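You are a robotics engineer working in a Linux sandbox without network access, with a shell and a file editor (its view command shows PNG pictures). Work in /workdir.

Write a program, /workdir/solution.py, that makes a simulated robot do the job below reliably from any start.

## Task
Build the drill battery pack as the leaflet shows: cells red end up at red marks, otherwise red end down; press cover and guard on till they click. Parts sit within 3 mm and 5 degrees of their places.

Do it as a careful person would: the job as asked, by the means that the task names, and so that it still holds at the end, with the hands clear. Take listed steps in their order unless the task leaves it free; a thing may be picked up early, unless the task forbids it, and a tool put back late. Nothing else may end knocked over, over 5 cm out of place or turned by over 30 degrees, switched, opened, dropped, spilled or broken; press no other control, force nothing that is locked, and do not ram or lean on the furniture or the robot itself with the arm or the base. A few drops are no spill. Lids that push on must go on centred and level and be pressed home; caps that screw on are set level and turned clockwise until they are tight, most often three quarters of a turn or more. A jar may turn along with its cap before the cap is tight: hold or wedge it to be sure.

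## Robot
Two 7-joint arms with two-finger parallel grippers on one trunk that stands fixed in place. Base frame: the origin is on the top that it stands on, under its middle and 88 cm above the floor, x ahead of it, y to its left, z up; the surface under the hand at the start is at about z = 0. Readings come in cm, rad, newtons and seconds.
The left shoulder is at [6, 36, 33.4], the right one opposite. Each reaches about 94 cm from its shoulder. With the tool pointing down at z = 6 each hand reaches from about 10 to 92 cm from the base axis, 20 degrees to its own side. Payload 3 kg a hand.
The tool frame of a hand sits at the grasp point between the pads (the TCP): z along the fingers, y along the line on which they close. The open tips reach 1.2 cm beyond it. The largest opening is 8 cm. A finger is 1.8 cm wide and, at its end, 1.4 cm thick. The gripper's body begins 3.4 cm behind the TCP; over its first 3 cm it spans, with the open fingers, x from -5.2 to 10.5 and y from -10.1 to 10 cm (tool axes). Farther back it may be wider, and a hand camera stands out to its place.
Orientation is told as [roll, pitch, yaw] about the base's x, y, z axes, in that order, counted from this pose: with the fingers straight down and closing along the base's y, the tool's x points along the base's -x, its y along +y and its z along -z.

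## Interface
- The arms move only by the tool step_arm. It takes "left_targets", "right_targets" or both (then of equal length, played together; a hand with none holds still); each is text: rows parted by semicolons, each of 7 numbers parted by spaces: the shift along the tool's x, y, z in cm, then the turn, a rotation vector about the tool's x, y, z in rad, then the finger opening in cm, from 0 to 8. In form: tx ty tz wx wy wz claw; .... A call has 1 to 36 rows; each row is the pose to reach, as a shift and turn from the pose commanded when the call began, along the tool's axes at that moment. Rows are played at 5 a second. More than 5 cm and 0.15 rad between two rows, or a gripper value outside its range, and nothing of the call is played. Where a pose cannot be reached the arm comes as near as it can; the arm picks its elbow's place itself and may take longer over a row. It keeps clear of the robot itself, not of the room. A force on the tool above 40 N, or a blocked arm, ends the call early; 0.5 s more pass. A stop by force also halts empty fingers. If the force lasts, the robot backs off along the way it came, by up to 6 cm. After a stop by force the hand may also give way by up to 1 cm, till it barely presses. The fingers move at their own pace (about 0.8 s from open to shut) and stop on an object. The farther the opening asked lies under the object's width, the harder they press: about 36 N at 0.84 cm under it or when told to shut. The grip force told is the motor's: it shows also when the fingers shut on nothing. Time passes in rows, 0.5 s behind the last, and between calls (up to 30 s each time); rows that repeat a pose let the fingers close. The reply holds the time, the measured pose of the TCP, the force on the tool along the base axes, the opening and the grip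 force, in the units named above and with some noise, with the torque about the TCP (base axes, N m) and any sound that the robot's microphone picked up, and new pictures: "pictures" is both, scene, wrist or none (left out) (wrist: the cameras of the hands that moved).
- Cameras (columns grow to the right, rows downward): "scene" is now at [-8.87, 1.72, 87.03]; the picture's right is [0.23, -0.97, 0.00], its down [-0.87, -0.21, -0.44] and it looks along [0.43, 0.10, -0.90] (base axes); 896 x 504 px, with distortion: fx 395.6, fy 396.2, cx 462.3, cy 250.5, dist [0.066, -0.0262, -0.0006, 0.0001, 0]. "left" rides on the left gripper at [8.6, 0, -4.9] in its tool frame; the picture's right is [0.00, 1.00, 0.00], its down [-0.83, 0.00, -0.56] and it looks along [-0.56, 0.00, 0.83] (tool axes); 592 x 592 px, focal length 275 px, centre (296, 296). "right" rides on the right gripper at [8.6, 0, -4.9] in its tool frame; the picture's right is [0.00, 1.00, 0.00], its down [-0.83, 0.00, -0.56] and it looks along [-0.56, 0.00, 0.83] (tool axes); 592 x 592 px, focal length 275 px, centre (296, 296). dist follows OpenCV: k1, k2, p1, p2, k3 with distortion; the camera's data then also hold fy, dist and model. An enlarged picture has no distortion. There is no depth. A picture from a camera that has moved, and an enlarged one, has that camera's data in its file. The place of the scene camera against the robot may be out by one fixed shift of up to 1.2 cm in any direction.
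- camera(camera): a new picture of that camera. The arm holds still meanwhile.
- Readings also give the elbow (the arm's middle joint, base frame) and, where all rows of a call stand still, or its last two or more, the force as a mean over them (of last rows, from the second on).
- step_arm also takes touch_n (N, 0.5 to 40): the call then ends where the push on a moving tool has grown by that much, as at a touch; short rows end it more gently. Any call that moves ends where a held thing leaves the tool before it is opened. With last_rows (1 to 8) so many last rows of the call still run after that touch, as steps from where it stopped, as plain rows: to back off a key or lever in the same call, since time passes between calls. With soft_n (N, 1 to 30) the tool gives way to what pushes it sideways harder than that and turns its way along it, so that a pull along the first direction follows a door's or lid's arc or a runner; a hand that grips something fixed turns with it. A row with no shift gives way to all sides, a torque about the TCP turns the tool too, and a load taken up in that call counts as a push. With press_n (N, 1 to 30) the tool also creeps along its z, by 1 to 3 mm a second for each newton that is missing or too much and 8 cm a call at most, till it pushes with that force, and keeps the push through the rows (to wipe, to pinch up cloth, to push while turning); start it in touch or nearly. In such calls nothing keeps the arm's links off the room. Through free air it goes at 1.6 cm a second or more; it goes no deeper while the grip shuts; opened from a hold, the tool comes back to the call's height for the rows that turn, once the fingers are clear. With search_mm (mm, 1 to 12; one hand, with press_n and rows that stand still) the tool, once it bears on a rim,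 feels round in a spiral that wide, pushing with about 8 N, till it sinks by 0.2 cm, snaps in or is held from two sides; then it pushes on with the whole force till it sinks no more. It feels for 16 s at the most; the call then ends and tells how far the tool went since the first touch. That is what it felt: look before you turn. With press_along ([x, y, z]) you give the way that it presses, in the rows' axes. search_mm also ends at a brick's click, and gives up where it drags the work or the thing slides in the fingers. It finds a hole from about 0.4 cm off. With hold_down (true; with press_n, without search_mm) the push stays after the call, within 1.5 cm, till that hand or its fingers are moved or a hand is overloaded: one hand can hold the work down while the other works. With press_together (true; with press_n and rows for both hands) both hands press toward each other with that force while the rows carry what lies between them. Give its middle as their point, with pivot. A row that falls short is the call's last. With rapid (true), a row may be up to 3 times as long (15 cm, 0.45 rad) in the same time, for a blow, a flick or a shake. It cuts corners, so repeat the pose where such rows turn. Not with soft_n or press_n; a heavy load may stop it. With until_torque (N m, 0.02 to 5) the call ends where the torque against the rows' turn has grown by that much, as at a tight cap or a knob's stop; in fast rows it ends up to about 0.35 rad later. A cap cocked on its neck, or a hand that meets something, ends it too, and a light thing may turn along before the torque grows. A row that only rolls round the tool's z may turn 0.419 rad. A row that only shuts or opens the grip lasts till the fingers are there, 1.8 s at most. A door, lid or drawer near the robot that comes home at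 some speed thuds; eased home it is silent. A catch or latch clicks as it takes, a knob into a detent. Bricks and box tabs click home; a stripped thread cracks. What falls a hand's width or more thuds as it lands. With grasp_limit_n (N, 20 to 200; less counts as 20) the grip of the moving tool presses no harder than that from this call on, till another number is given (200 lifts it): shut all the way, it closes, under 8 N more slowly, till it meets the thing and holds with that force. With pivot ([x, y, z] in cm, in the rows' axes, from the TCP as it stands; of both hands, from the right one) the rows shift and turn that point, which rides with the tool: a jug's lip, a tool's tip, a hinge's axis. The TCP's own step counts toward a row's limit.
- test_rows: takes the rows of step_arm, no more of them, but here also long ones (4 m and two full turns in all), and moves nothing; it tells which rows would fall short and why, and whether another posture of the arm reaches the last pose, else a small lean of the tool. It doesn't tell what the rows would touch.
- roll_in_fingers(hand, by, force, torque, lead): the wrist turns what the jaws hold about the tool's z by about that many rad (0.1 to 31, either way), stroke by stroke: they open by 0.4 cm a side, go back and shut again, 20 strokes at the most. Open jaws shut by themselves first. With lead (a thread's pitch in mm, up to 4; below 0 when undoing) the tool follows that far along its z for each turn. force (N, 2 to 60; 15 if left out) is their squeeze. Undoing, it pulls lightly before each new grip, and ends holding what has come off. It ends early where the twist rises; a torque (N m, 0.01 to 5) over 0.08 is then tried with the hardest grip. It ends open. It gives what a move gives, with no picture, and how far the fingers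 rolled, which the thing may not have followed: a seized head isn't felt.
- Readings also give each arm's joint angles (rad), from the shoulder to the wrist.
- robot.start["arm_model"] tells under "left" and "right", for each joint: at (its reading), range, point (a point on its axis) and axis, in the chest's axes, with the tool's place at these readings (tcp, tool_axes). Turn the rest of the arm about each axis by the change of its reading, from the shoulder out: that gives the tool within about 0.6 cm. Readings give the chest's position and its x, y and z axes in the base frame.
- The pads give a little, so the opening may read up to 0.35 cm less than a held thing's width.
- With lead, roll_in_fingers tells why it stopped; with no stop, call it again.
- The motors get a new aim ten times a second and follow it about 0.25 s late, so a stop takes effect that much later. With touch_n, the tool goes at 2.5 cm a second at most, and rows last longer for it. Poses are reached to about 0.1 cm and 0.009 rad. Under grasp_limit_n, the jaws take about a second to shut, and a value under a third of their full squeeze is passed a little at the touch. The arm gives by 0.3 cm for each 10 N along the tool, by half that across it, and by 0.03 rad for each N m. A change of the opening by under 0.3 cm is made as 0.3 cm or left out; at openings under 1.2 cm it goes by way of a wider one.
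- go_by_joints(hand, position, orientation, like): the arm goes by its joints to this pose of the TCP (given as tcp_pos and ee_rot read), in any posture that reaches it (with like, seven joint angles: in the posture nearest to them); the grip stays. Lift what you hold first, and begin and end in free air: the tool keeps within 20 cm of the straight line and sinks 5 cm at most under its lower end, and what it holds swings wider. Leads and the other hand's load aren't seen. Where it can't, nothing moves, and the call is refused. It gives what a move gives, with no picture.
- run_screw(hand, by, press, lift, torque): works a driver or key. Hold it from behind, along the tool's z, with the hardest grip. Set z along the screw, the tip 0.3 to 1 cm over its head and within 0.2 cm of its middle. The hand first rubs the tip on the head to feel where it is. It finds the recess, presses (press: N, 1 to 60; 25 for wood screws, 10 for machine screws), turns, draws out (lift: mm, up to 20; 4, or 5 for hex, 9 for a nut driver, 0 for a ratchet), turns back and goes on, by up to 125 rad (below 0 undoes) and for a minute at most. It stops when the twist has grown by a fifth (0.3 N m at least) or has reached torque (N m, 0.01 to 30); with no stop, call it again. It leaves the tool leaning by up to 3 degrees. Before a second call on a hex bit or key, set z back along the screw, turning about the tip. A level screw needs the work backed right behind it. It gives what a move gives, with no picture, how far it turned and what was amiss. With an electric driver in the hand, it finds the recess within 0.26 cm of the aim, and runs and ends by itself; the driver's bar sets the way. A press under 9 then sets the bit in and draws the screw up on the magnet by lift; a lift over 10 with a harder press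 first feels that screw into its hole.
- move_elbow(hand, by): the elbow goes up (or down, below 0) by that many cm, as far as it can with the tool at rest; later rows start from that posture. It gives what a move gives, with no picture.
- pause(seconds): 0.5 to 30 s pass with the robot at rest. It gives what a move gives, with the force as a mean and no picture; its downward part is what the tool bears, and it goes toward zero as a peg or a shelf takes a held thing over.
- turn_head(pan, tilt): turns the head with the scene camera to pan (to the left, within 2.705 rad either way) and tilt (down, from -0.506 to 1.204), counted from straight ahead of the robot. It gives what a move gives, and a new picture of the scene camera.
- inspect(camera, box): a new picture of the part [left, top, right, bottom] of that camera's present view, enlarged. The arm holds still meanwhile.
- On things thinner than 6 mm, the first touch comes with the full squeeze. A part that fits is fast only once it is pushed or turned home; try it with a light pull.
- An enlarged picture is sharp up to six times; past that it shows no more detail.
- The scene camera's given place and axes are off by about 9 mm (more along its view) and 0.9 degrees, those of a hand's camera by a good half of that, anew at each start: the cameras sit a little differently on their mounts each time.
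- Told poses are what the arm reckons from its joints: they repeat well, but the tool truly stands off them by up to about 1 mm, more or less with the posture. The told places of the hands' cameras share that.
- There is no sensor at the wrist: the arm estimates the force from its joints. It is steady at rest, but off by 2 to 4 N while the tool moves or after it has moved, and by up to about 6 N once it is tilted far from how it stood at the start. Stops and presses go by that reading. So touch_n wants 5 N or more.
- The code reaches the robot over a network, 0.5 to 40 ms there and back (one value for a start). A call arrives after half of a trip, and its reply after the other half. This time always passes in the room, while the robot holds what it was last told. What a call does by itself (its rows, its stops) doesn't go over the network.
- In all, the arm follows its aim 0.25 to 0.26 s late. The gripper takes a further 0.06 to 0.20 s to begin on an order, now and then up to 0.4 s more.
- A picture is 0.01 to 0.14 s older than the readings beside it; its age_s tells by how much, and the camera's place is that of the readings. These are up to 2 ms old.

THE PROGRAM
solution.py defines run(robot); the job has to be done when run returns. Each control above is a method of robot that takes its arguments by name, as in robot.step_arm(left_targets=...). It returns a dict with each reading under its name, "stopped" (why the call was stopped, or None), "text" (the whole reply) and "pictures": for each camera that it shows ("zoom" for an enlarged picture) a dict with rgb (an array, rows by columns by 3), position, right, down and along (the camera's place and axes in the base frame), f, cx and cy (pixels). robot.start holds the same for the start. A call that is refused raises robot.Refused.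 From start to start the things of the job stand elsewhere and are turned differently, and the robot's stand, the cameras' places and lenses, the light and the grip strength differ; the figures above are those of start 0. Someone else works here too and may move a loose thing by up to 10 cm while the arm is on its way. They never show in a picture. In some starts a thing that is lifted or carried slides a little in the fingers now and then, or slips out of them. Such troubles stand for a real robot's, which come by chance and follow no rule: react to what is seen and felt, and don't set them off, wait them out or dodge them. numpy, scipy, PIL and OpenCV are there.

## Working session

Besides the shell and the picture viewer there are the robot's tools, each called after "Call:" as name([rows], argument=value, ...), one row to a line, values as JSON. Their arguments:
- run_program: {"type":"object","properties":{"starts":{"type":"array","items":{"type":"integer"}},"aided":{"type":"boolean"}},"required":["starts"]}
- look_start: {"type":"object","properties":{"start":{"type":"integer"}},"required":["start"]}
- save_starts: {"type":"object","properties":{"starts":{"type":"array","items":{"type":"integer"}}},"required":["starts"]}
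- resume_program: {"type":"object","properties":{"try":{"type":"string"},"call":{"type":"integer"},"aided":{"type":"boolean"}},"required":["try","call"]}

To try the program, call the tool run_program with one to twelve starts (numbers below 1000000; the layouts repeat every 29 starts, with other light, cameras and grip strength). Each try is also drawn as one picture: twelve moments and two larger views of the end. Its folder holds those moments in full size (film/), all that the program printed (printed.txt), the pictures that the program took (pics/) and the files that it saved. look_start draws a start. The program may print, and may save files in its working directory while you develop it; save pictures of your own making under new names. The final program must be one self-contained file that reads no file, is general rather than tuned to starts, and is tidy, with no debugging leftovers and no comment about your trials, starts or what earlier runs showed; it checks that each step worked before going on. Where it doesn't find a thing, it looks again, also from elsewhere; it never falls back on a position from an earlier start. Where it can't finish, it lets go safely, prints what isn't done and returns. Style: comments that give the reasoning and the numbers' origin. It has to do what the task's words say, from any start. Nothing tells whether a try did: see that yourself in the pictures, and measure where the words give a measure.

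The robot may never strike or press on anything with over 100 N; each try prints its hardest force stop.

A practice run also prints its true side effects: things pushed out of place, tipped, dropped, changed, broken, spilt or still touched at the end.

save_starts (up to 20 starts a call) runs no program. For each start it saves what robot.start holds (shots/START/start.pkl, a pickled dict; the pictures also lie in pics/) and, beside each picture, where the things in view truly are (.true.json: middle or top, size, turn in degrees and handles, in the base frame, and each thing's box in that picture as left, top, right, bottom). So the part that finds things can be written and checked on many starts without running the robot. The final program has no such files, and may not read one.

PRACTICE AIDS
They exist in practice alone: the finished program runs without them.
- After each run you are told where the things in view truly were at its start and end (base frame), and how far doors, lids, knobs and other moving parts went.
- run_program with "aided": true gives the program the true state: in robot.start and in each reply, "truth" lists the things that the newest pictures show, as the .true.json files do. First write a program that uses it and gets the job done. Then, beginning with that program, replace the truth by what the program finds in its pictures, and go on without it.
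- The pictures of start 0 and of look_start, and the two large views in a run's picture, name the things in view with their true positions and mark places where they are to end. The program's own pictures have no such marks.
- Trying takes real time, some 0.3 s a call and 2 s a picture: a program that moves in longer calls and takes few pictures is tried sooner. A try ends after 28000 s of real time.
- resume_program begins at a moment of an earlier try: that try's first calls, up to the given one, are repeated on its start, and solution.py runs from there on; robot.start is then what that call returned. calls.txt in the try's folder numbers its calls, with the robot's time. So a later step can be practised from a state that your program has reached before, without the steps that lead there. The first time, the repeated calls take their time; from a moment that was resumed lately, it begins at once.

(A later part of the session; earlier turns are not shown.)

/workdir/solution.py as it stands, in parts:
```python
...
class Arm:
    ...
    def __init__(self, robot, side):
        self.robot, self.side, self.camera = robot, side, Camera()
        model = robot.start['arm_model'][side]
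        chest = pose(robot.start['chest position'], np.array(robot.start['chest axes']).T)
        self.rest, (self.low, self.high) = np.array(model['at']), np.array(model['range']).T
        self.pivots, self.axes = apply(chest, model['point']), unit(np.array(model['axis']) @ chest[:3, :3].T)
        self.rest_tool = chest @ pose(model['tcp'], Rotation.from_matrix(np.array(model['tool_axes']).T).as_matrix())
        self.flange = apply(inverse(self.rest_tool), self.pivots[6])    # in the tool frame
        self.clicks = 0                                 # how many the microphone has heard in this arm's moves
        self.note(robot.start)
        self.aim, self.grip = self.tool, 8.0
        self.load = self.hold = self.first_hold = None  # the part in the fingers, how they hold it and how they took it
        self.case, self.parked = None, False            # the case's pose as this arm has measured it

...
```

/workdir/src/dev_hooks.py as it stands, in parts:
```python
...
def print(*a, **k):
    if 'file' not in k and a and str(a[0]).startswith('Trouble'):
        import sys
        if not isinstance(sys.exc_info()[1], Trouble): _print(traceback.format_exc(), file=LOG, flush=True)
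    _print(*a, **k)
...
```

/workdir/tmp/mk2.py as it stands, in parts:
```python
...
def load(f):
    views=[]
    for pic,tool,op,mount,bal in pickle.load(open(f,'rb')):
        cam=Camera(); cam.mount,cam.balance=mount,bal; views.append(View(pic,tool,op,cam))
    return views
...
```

View /workdir/runs/052_start355/film.png

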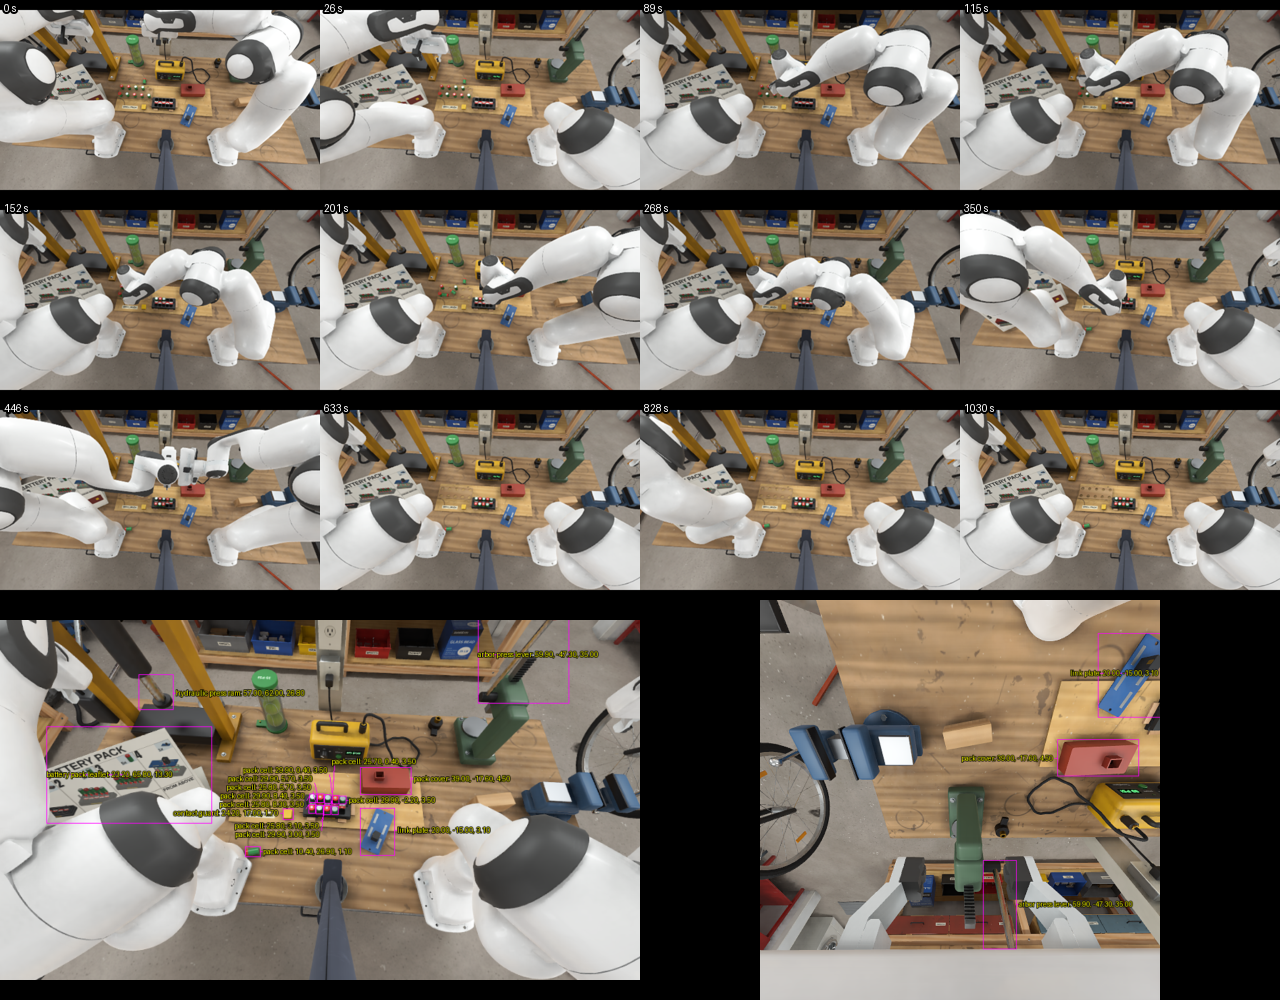

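View /workdir/runs/052_start366/film.png

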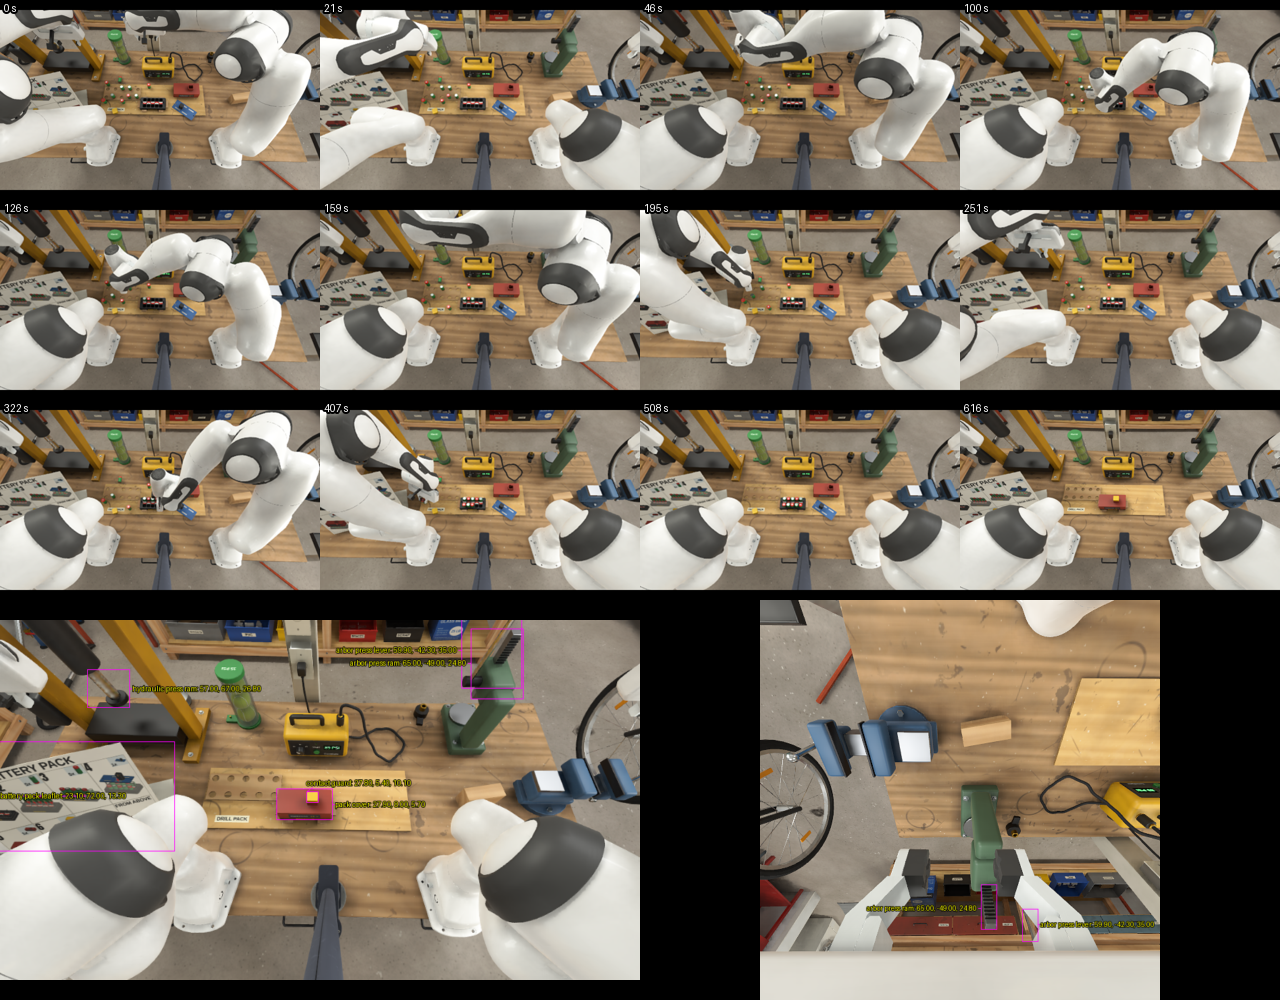

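```bash
cd /workdir && cat src/dev_x10.py src/dev_x11.py src/dev_x12.py src/dev_x13.py | cut -c1-220 | head -100; sed -n 1,132p src/a_base.py
```

```text
import re
def _run(robot):
    job = Job(robot); R, L = job.arms
    for arm in job.arms:
        if arm.aim[0, 3] > 40: arm.glide(shift(x=38 - arm.aim[0, 3]) @ arm.aim, pace=4)
    job.park(L)
    base = np.array([6, 36, 0.])
    def at(r, b, z, yaw, pitch): return tool_pose(base + (r * np.cos(b), r * np.sin(b), z), b + yaw, pitch)
    for pb, pr, pz in ((0.73, 30, 48), (1.15, 32, 55), (1.57, 32, 55), (2.0, 32, 55), (2.45, 35, 60), (1.15, 48, 60), (2.0, 48, 60)):
        goal = at(pr, pb, pz, 0, 0)
        q = L.posture(goal, L.joints); ok = L.swing(goal, q)
        log('PARK', pb, pr, pz, ok, L.joints.round(1))
        for b in (-0.4, 0.2):
            for name, yaw, pitch in (('vert', PI, 0), ('lean', PI, -0.45)):
                start = at(30, b, 30, yaw, pitch); q = R.posture(start)
                if q is None: log('no', b, name); continue
                if not R.swing(start, q): log('no swing', b, name); continue
                row = []
                for z in (2.5, 8, 16, 24, 32, 40):
                    txt = robot.r.test_rows(**R.text([at(30, b, z, yaw, pitch)] + [at(r, b, z, yaw, pitch) for r in range(28, 7, -1)]))['text']
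                    m = re.search(r'row (\d+): ([^;]*); short by ([\d.]+)', txt)
                    row.append('%4.1f%s' % (30 - int(m[1]) + float(m[3]), 'O' if 'other' in m[2] else '?') if m else txt[:150])
                log('  ROW', b, name, *row)
        R.swing(tool_pose((36, 0, 35), PI / 2), R.posture(tool_pose((36, 0, 35), PI / 2)))


def run(robot):
    job = Job(Spy(robot)); arm = job.left
    for a in job.arms: a.glide(shift(x=38 - a.aim[0, 3]) @ a.aim, pace=4)
    job.park(job.right)
    for y, z in ((10.4, 5.45), (10.3, 5.6), (10.5, 5.3), (10.6, 5.8), (11, 5.5)):
        arm.grip = 2.86
        arm.swing(tool_pose((25.71, y, 30), PI / 2), np.array([1.4, -0.8, -0.4, 2.8, -0.3, 1.1, -3.5]))
        arm.glide(at_height(arm.aim, 11.23))
        arm.glide(at_height(arm.aim, z), pace=.45, touch_n=8)
        arm.set_grip(2.5)
        if not arm.glide(at_height(arm.aim, 16), pace=2) : break
    log('state', arm.joints, arm.can_glide(at_height(arm.aim, 30)))
    for yaw in (0, .5, -.5):
        for up in (0, 3, 8):
            out = []
            for way in spun(np.eye(4), 8):
                first = pose(arm.aim[:3, 3] + 6 * way[:3, 0] + (0, 0, up), turn(z=yaw)[:3, :3] @ arm.aim[:3, :3])
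                out.append(int(arm.can_glide(first)) + int(arm.can_glide(first, at_height(first, 30))))
            log('yaw', yaw, 'up', up, out)
        first = arm.aim @ turn(z=-yaw); log(' in place', arm.can_glide(first), arm.can_glide(first, at_height(first, 30)), arm.can_glide(at_height(first, 16)))
    for by in (30, -5, -10):
        r = robot.move_elbow(hand='left', by=by); arm.note(r); arm.aim = arm.tool
        log('elbow', by, arm.joints, r['left_elbow'], r['text'][:200].replace('\n', '|'), arm.can_glide(at_height(arm.aim, 30)))


def run(robot):
    full = pickle.load(open('/workdir/shots/3/start.pkl', 'rb'))
    for k in full: robot.start.setdefault(k, full[k])
    job = Job(Spy(robot)); arm = job.left; arm.grip = 0
    log(arm.joints, arm.tool[:3, 3])
    arm.untwist()
    log(arm.joints, arm.tool[:3, 3], arm.opening)
    job.travel(arm, tool_pose((34, 16, 38)))
    log(arm.joints, arm.tool[:3, 3], arm.opening)


def run(robot):
    job = Job(Spy(robot)); arm = job.left
    for a in job.arms:
        if a.aim[0, 3] > 40: a.glide(shift(x=38 - a.aim[0, 3]) @ a.aim, pace=4)
    job.park(job.right)
    def sw(q):
        q = np.clip(np.array(q, float), arm.low + 0.1, arm.high - 0.1)
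        r = arm.swing(arm.forward(q[None])[0][0], q); log('  ->', r, q, arm.joints); return r
    def twist():
        if abs(arm.joints[2]) < 1.5:
            if not sw([1.1, -0.6, -0.1, 2.7, -0.2, 1.3, -0.5]): log('NO1')
            if not sw([1.8, 1.1, -2.1, 2.7, 0.8, 1.1, 0.5]): log('NO2')
            arm.glide(at_height(arm.aim, 40), pace=4)
            arm.glide(pose((34, 16.2, 38), arm.aim[:3, :3]))
    twist()
    log('direct tries')
    for q in ([0.8, -0.3, 0, 2.2, 0, 1.24, 1], [0.8, 0, 0, 2.1, 0, 1.04, 1], [1.6, 0.2, -0.8, 2.0, 0, 1, 1], [2.0, 0.3, -1.2, 2.0, 0, 1, 1]):
        if sw(q): twist()
    for first in ([2.6, 0, -2.1, 1.9, 0, 1.24, 1.4], [2.6, 0, -1.8, 1.9, 0, 1.24, 1.4]):
        log('FIRST', first)
        for q in ([0.8, -0.3, 0, 2.2, 0, 1.24, 1.4], [0.8, 0, 0, 1.9, 0, 1.24, 1.4], [0.8, 0, 0, 2.1, 0, 1.04, 1.4], [1.7, 0, -0.9, 2.0, 0, 1.14, 1.4], [2.1, 0, -1.3, 2.0, 0, 1.14, 1.4]):
            if abs(arm.joints[1]) > 0.1 or abs(arm.joints[2]) < 1.5:
                twist()
                if not sw(first): log('NO FIRST'); break
            sw(q)
    log('END')
"""Build the drill battery pack: back row, front row, link plate, cover, guard.

Lengths are in cm and angles in rad; a pose is a 4 x 4 matrix in the base frame.
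All measuring is done with the hand cameras, which are first calibrated on the case.
"""
from collections import namedtuple
from copy import copy
from functools import lru_cache
from itertools import product

import cv2
import numpy as np
from scipy import ndimage
from scipy.optimize import least_squares
from scipy.spatial import cKDTree
from scipy.spatial.transform import Rotation

PI = np.pi

# Sizes of the parts, measured by fitting outlines to calibrated pictures. "Half" sizes run from
# the middle. A part's frame lies in the middle of its underside, with x along its length and
# pointing to the end with the tower. The case's frame lies in its top face, the cell's in its
# middle with z pointing to the red end.
BOARD_TOP = 0.9                     # the job board's thickness; the bench is z = 0
CASE_TOP, CASE_HALF = 3.3, (8.2, 3.8)
PITCH, ROW, POCKET_HALF = 2.64, 2.07, 1.17
MARK_HALF = (1.14, 0.863)           # a red and a white mark together
PIN_X, PIN_TOP = 7.1, 3.3
CELL_R, CELL_HALF, BEVEL = 1.1, 2.15, 0.1
BAND, CONTACT_R = 1.29, (0.88, 0.45)  # where the red starts; the contacts on the green and the red end
PLATE_HALF, PLATE_THICK = (7.7, 3.4), 0.3
TOWER_X, TOWER_HALF, TOWER_TOP = 2.6, (1.3, 1.1), 4.5
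COVER_HALF, COVER_TOP = (8.55, 4.15), 5.0
CHIMNEY_HALF, CHIMNEY_BORE, CHIMNEY_TOP = (1.7, 1.5), (1.4, 1.2), 7.2
GUARD_HALF, GUARD_TOP = (1.7, 1.5), 1.5

# Each part as upright prisms: middle (x), half size, corner radius, bottom, top, colour.
SHAPES = {
    'cell': [(0, (CELL_R, CELL_R), CELL_R, -CELL_HALF, CELL_HALF, 'cell')],
    'plate': [(0, PLATE_HALF, 0.43, 0, PLATE_THICK, 'blue'),
              (TOWER_X, TOWER_HALF, 0.05, PLATE_THICK, TOWER_TOP, 'dark')],
    'cover': [(0, COVER_HALF, 0.52, 0, COVER_TOP, 'red'),
              (TOWER_X, CHIMNEY_HALF, 0.05, COVER_TOP, CHIMNEY_TOP, 'red')],
    'guard': [(0, GUARD_HALF, 0.28, 0, GUARD_TOP, 'yellow')],
    'case': [(0, (8.5, 4.1), 0.4, -2.4, -1.1, 'dark'), (0, CASE_HALF, 0.4, -1.1, 0, 'dark')]
            + [(x, (0.3, 0.3), 0.3, 0, PIN_TOP, 'dark') for x in (-PIN_X, PIN_X)],
}
# The fittings in the case's frame: x range, y range and top above the bench.
BOARD = ((-34.5, 34.5), (-7.1, 15.2), BOARD_TOP)
TRAY = ((-33.8, -9.0), (2.6, 12.8), 1.45)
JIG = ((-9.9, 9.9), (-5.4, 5.4), 2.1)
CASE = ((-8.2, 8.2), (-3.8, 3.8), CASE_TOP)

# The hand, from the robot's data sheet.
TIP = 1.2                           # the fingertips reach this far beyond the TCP
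DOWN = np.diag([-1.0, 1.0, -1.0])   # the tool's axes at roll, pitch, yaw = 0
CAMERA_PLACE = np.array([8.6, 0.0, -4.9])
CAMERA_AXES = Rotation.from_matrix([[0, -0.8267, -0.5627], [1, 0, 0], [0, -0.5627, 0.8267]]).as_matrix()


class Trouble(Exception):
    """A step did not work out; the text says which."""


# ---------------------------------------------------------------- geometry

def pose(place=(0, 0, 0), axes=np.eye(3)):
    result = np.eye(4)
    result[:3, :3], result[:3, 3] = axes, place
    return result


def shift(x=0.0, y=0.0, z=0.0):
    return pose((x, y, z))


def turn(x=0.0, y=0.0, z=0.0):
    return pose(axes=Rotation.from_rotvec([x, y, z]).as_matrix())


def step(six):
    """The pose made of a shift and a rotation vector."""
    return pose(six[:3], cv2.Rodrigues(np.array(six[3:6], float))[0])


def between(start, end):
    """The shift and rotation vector from one pose to another, along the first one's axes."""
    change = inverse(start) @ end
    return np.r_[change[:3, 3], Rotation.from_matrix(change[:3, :3]).as_rotvec()]


def spun(frame, count):
    return [frame @ turn(z=2 * PI * k / count) for k in range(count)]


def inverse(frame):
    return pose(-frame[:3, :3].T @ frame[:3, 3], frame[:3, :3].T)


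def apply(frame, points):
    return np.asarray(points, float) @ frame[:3, :3].T + frame[:3, 3]


def apply_all(frames, points):
    return points @ frames[:, :3, :3].transpose(0, 2, 1) + frames[:, None, :3, 3]


def unit(vector):
    return vector / np.maximum(np.linalg.norm(vector, axis=-1, keepdims=True), 1e-9)


def length(vector):
    return float(np.linalg.norm(vector))


def heading(frame):
    return float(np.arctan2(frame[1, 0], frame[0, 0]))


def tool_pose(place, yaw=0.0, pitch=0.0):
    return shift(*place) @ turn(z=yaw) @ turn(y=pitch) @ pose(axes=DOWN)


def at_height(frame, z):
    return shift(z=z - frame[2, 3]) @ frame


def block(xs, ys, zs, gap=0.6):
    """Points that fill the box with these ranges, no farther apart than gap."""
    axes = [np.linspace(low, high, int(np.ceil(abs(high - low) / gap)) + 1) for low, high in (xs, ys, zs)]
    return np.stack(np.meshgrid(*axes, indexing='ij'), -1).reshape(-1, 3)
```

```bash
cd /workdir && ls runs/052_start355/pics | tail -30; sed -n 340,400p runs/052_start355/calls.txt | tr '\n' ';' | cut -c1-2000; ls runs | grep -E "_start(235|312)"; grep -v '^  #' runs/041_start235/log.txt | cut -c1-200 | tail -30
```

```text
390_right.json
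390_right.png
392_right.json
392_right.png
394_right.json
394_right.png
400_left.json
400_left.png
402_left.json
402_left.png
404_left.json
404_left.png
406_left.json
406_left.png
408_left.json
408_left.png
413_right.json
413_right.png
418_left.json
418_left.png
420_left.json
420_left.png
422_left.json
422_left.png
427_left.json
427_left.png
429_left.json
429_left.png
431_left.json
431_left.png
340 768.6 s go_by_joints;341 771.3 s go_by_joints;342 773.6 s go_by_joints;343 773.6 s camera;344 775.7 s go_by_joints;345 775.7 s camera;346 777.4 s go_by_joints;347 777.4 s camera;348 779.7 s go_by_joints;349 779.7 s camera;350 781.1 s go_by_joints;351 783.0 s go_by_joints;352 786.4 s go_by_joints;353 789.5 s go_by_joints;354 789.5 s camera;355 791.5 s go_by_joints;356 791.5 s camera;357 793.3 s go_by_joints;358 793.4 s camera;359 795.3 s go_by_joints;360 795.3 s camera;361 797.1 s go_by_joints;362 797.1 s camera;363 800.3 s go_by_joints;364 802.3 s go_by_joints;365 807.4 s go_by_joints;366 810.7 s go_by_joints;367 810.7 s camera;368 812.4 s go_by_joints;369 815.7 s go_by_joints;370 819.6 s go_by_joints;371 822.4 s go_by_joints;372 822.4 s camera;373 824.4 s go_by_joints;374 824.4 s camera;375 826.7 s go_by_joints;376 826.7 s camera;377 827.1 s test_rows;378 828.4 s step_arm;379 830.2 s go_by_joints;380 830.2 s camera;381 832.0 s go_by_joints;382 832.0 s camera;383 834.5 s go_by_joints;384 834.5 s camera;385 840.8 s go_by_joints;386 842.8 s go_by_joints;387 846.4 s go_by_joints;388 848.2 s step_arm;389 849.6 s step_arm;390 879.6 s test_rows;391 881.4 s step_arm;392 881.4 s test_rows;393 882.7 s step_arm;394 882.7 s test_rows;395 884.0 s step_arm;396 884.1 s test_rows;397 885.6 s step_arm;398 887.5 s go_by_joints;399 887.6 s test_rows;400 888.7 s step_arm;
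041_start235
043_start312
 found True [('co', 37.9, -6.0, 1.0), ('pl', 22.8, -16.3, 1.0), ('gu', 24.2, -1.3, 1.0), ('ce', 12.8, 29.7, -0.0)]
 found True [('co', 37.9, -6.0, 1.0), ('pl', 22.8, -16.3, 1.0), ('gu', 24.3, -1.4, 1.0), ('ce', 12.9, 29.7, 0.0)]
STEP (2, -1) after call 364 cpu 242
 TROUBLE no hand can take the cell
  cells [0.0, 0.94, 0.89, 0.0, 0.95, 0.0, 0.89, 0.0, 0.95, 0.0, 0.89, 0.0, 0.0, 0.94, 0.89, 0.0, 0.0, 0.94, 0.89, 0.0, 0.95, 0.0, 0.89, 0.0, 0.95, 0.0, 0.89, 0.0, 0.0, 0.94, 0.89, 0.0, 0.0, 0.0, 0.92,
 found True [('co', 37.9, -6.0, 1.0), ('pl', 22.8, -16.3, 1.0), ('gu', 24.2, -1.3, 1.0), ('ce', 12.8, 29.8, -0.0)]
 found True [('co', 37.9, -6.1, 1.0), ('pl', 22.8, -16.3, 1.0), ('gu', 24.3, -1.3, 1.0), ('ce', 12.9, 29.7, 0.0)]
STEP (2, -1) after call 390 cpu 294
 TROUBLE no hand can take the cell
  cells [0.0, 0.94, 0.89, 0.0, 0.95, 0.0, 0.89, 0.0, 0.95, 0.0, 0.89, 0.0, 0.0, 0.94, 0.89, 0.0, 0.0, 0.94, 0.89, 0.0, 0.95, 0.0, 0.89, 0.0, 0.95, 0.0, 0.89, 0.0, 0.0, 0.94, 0.89, 0.0, 0.0, 0.0, 0.91,
 found True [('co', 37.9, -6.0, 1.0), ('pl', 22.8, -16.3, 1.0), ('gu', 24.3, -1.3, 1.0), ('ce', 12.8, 29.7, -0.0)]
 found True [('co', 37.9, -6.0, 1.0), ('pl', 22.8, -16.3, 1.0), ('gu', 24.3, -1.4, 1.0), ('ce', 12.9, 29.7, 0.0)]
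STEP (2, -1) after call 416 cpu 344
 TROUBLE no hand can take the cell
  cells [0.0, 0.94, 0.89, 0.0, 0.95, 0.0, 0.89, 0.0, 0.95, 0.0, 0.89, 0.0, 0.0, 0.94, 0.89, 0.0, 0.0, 0.94, 0.89, 0.0, 0.93, 0.0, 0.89, 0.0, 0.95, 0.0, 0.89, 0.0, 0.0, 0.94, 0.89, 0.0, 0.0, 0.01, 0.84
 found True [('co', 37.9, -6.1, 1.0), ('pl', 22.8, -16.3, 1.0), ('gu', 24.2, -1.3, 1.0), ('ce', 12.8, 29.7, -0.0)]
 found True [('co', 37.9, -6.1, 1.0), ('pl', 22.8, -16.3, 1.0), ('gu', 24.3, -1.4, 1.0), ('ce', 12.9, 29.7, 0.0)]
STEP (2, -1) after call 442 cpu 396
 TROUBLE no hand can take the cell
  cells [0.0, 0.94, 0.89, 0.0, 0.95, 0.0, 0.89, 0.0, 0.95, 0.0, 0.89, 0.0, 0.0, 0.94, 0.89, 0.0, 0.0, 0.94, 0.89, 0.0, 0.95, 0.0, 0.89, 0.0, 0.95, 0.0, 0.89, 0.0, 0.0, 0.94, 0.89, 0.0, 0.0, 0.0, 0.9, 
 found True [('co', 37.9, -6.0, 1.0), ('pl', 22.8, -16.3, 1.0), ('gu', 24.2, -1.3, 1.0), ('ce', 12.8, 29.7, -0.0)]
 found True [('co', 37.9, -6.0, 1.0), ('pl', 22.8, -16.3, 1.0), ('gu', 24.3, -1.3, 1.0), ('ce', 12.9, 29.7, 0.0)]
STEP (2, -1) after call 466 cpu 451
 TROUBLE no hand can take the cell
  cells [0.0, 0.94, 0.89, 0.0, 0.95, 0.0, 0.89, 0.0, 0.95, 0.0, 0.89, 0.0, 0.0, 0.94, 0.89, 0.0, 0.0, 0.94, 0.89, 0.0, 0.95, 0.0, 0.89, 0.0, 0.95, 0.0, 0.89, 0.0, 0.0, 0.94, 0.89, 0.0, 0.0, 0.0, 0.94,
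 found True [('co', 37.8, -6.1, 1.0), ('pl', 22.8, -16.3, 1.0), ('gu', 24.2, -1.3, 1.0), ('ce', 12.8, 29.7, -0.0)]
 found True [('co', 37.9, -6.1, 1.0), ('pl', 22.8, -16.3, 1.0), ('gu', 24.2, -1.4, 1.0), ('ce', 12.9, 29.7, -0.0)]
STEP (2, -1) after call 490 cpu 504
 TROUBLE no hand can take the cell
END cpu 536
```

```bash
cd /workdir && cmp solution.py runs/052_start360/solution.py && cmp solution.py bak/final_B.py && echo same; cat > t_pol.py <<'E'
import glob,json,cv2,numpy as np
rows=[]
for k in range(355,367):
    Z=[]
    for f in sorted(glob.glob(f'runs/052_start{k}/pics/*zoom*.json'),key=lambda f:int(f.split('/')[-1].split('_')[0])):
        j=json.load(open(f)); j=j.get('camera',j) if isinstance(j.get('camera',None),dict) else j
        al=j.get('along') or j.get('looks_along') ; p=j.get('position')
        if al is None: print(j); raise SystemExit
        if al[2]<-.99 and 24<p[0]<33 and p[2]>18: Z.append((f,p))
    pair=[]
    for f,p in (Z[0],Z[-1]):
        im=cv2.imread(f[:-4]+'png'); h=im.shape[0]; im=cv2.resize(im[int(h*.25):int(h*.75)],(320,160),interpolation=cv2.INTER_AREA)
        cv2.putText(im,f'{k} #'+f.split('/')[-1][:3],(2,12),0,.45,(0,0,0),1); pair.append(im)
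    rows.append(np.vstack(pair))
cv2.imwrite('tmp/pol.png',np.vstack([np.hstack(rows[i:i+4]) for i in (0,4,8)]))
E
python t_pol.py
```

```text
same
```

View /workdir/tmp/pol.png

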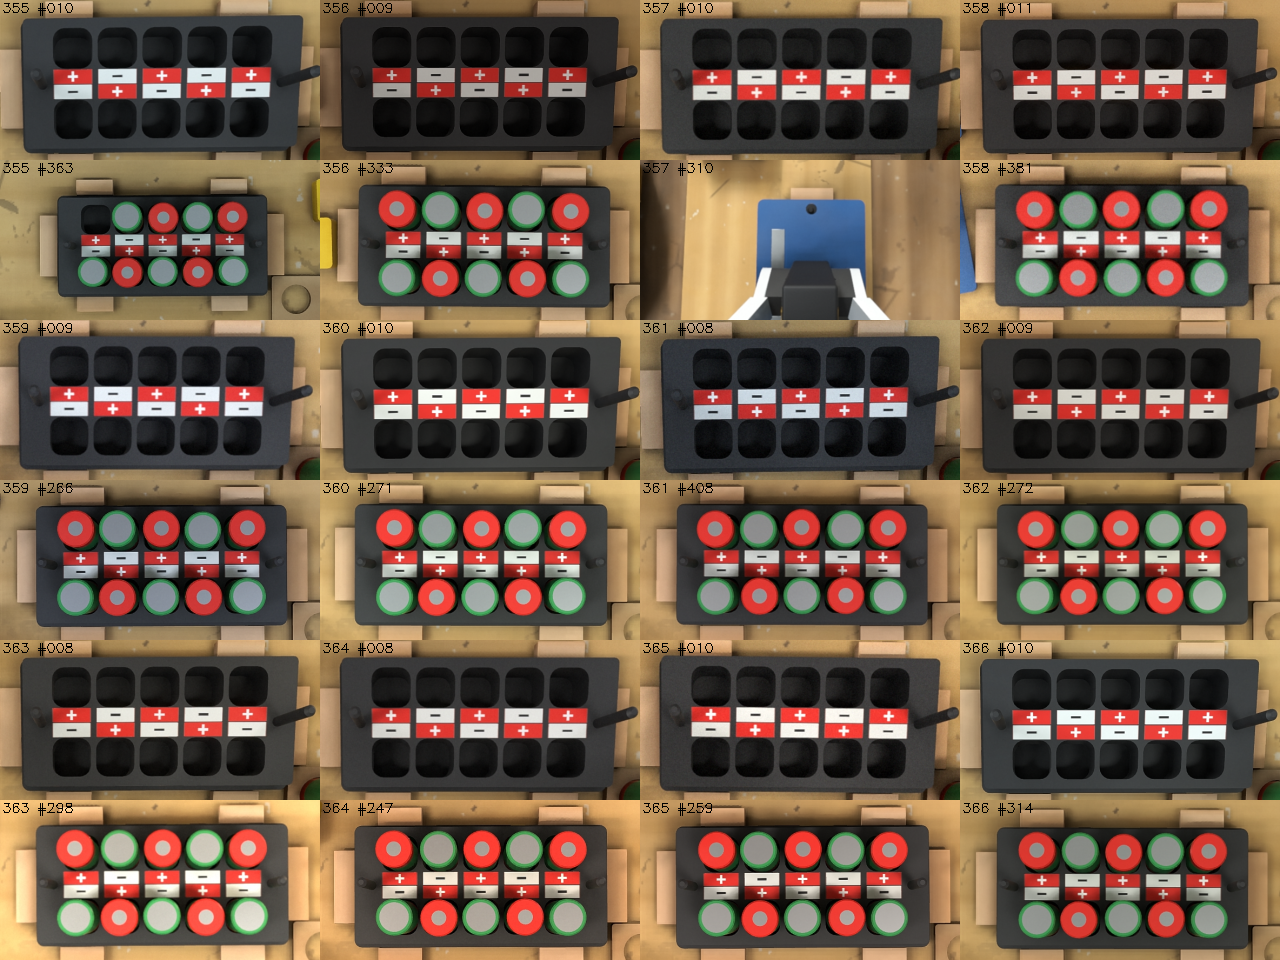

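```bash
cd /workdir && python - <<'E'
import glob,json,cv2
Z=[]
for f in sorted(glob.glob('runs/052_start357/pics/*zoom*.json'),key=lambda f:int(f.split('/')[-1].split('_')[0])):
    j=json.load(open(f)); j=j['camera'] if isinstance(j.get('camera'),dict) else j
    al=j.get('along') or j.get('looks_along'); p=j['position']
    if al[2]<-.99 and 24<p[0]<33 and p[2]>18: Z.append(f)
print(Z); cv2.imwrite('tmp/pol2.png',cv2.resize(cv2.imread(Z[-2][:-4]+'png'),(420,420)))
E
grep -c slipped runs/052_start3*/printed.txt; grep -n -i "trial\|start [0-9]\|run [0-9]\|debug\|todo" solution.py | head
```

```text
['runs/052_start357/pics/010_zoom.json', 'runs/052_start357/pics/031_zoom.json', 'runs/052_start357/pics/099_zoom.json', 'runs/052_start357/pics/299_zoom.json', 'runs/052_start357/pics/310_zoom.json']
runs/052_start355/printed.txt:3
runs/052_start356/printed.txt:2
runs/052_start357/printed.txt:1
runs/052_start358/printed.txt:3
runs/052_start359/printed.txt:0
runs/052_start360/printed.txt:0
runs/052_start361/printed.txt:3
runs/052_start362/printed.txt:0
runs/052_start363/printed.txt:0
runs/052_start364/printed.txt:0
runs/052_start365/printed.txt:0
runs/052_start366/printed.txt:1
```

View /workdir/tmp/pol2.png

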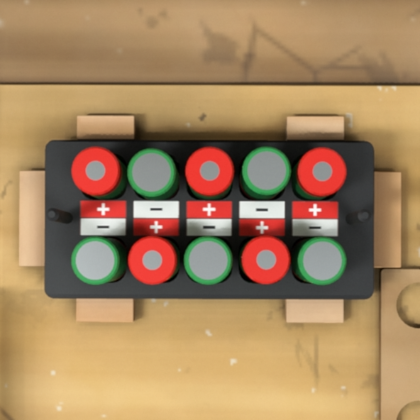

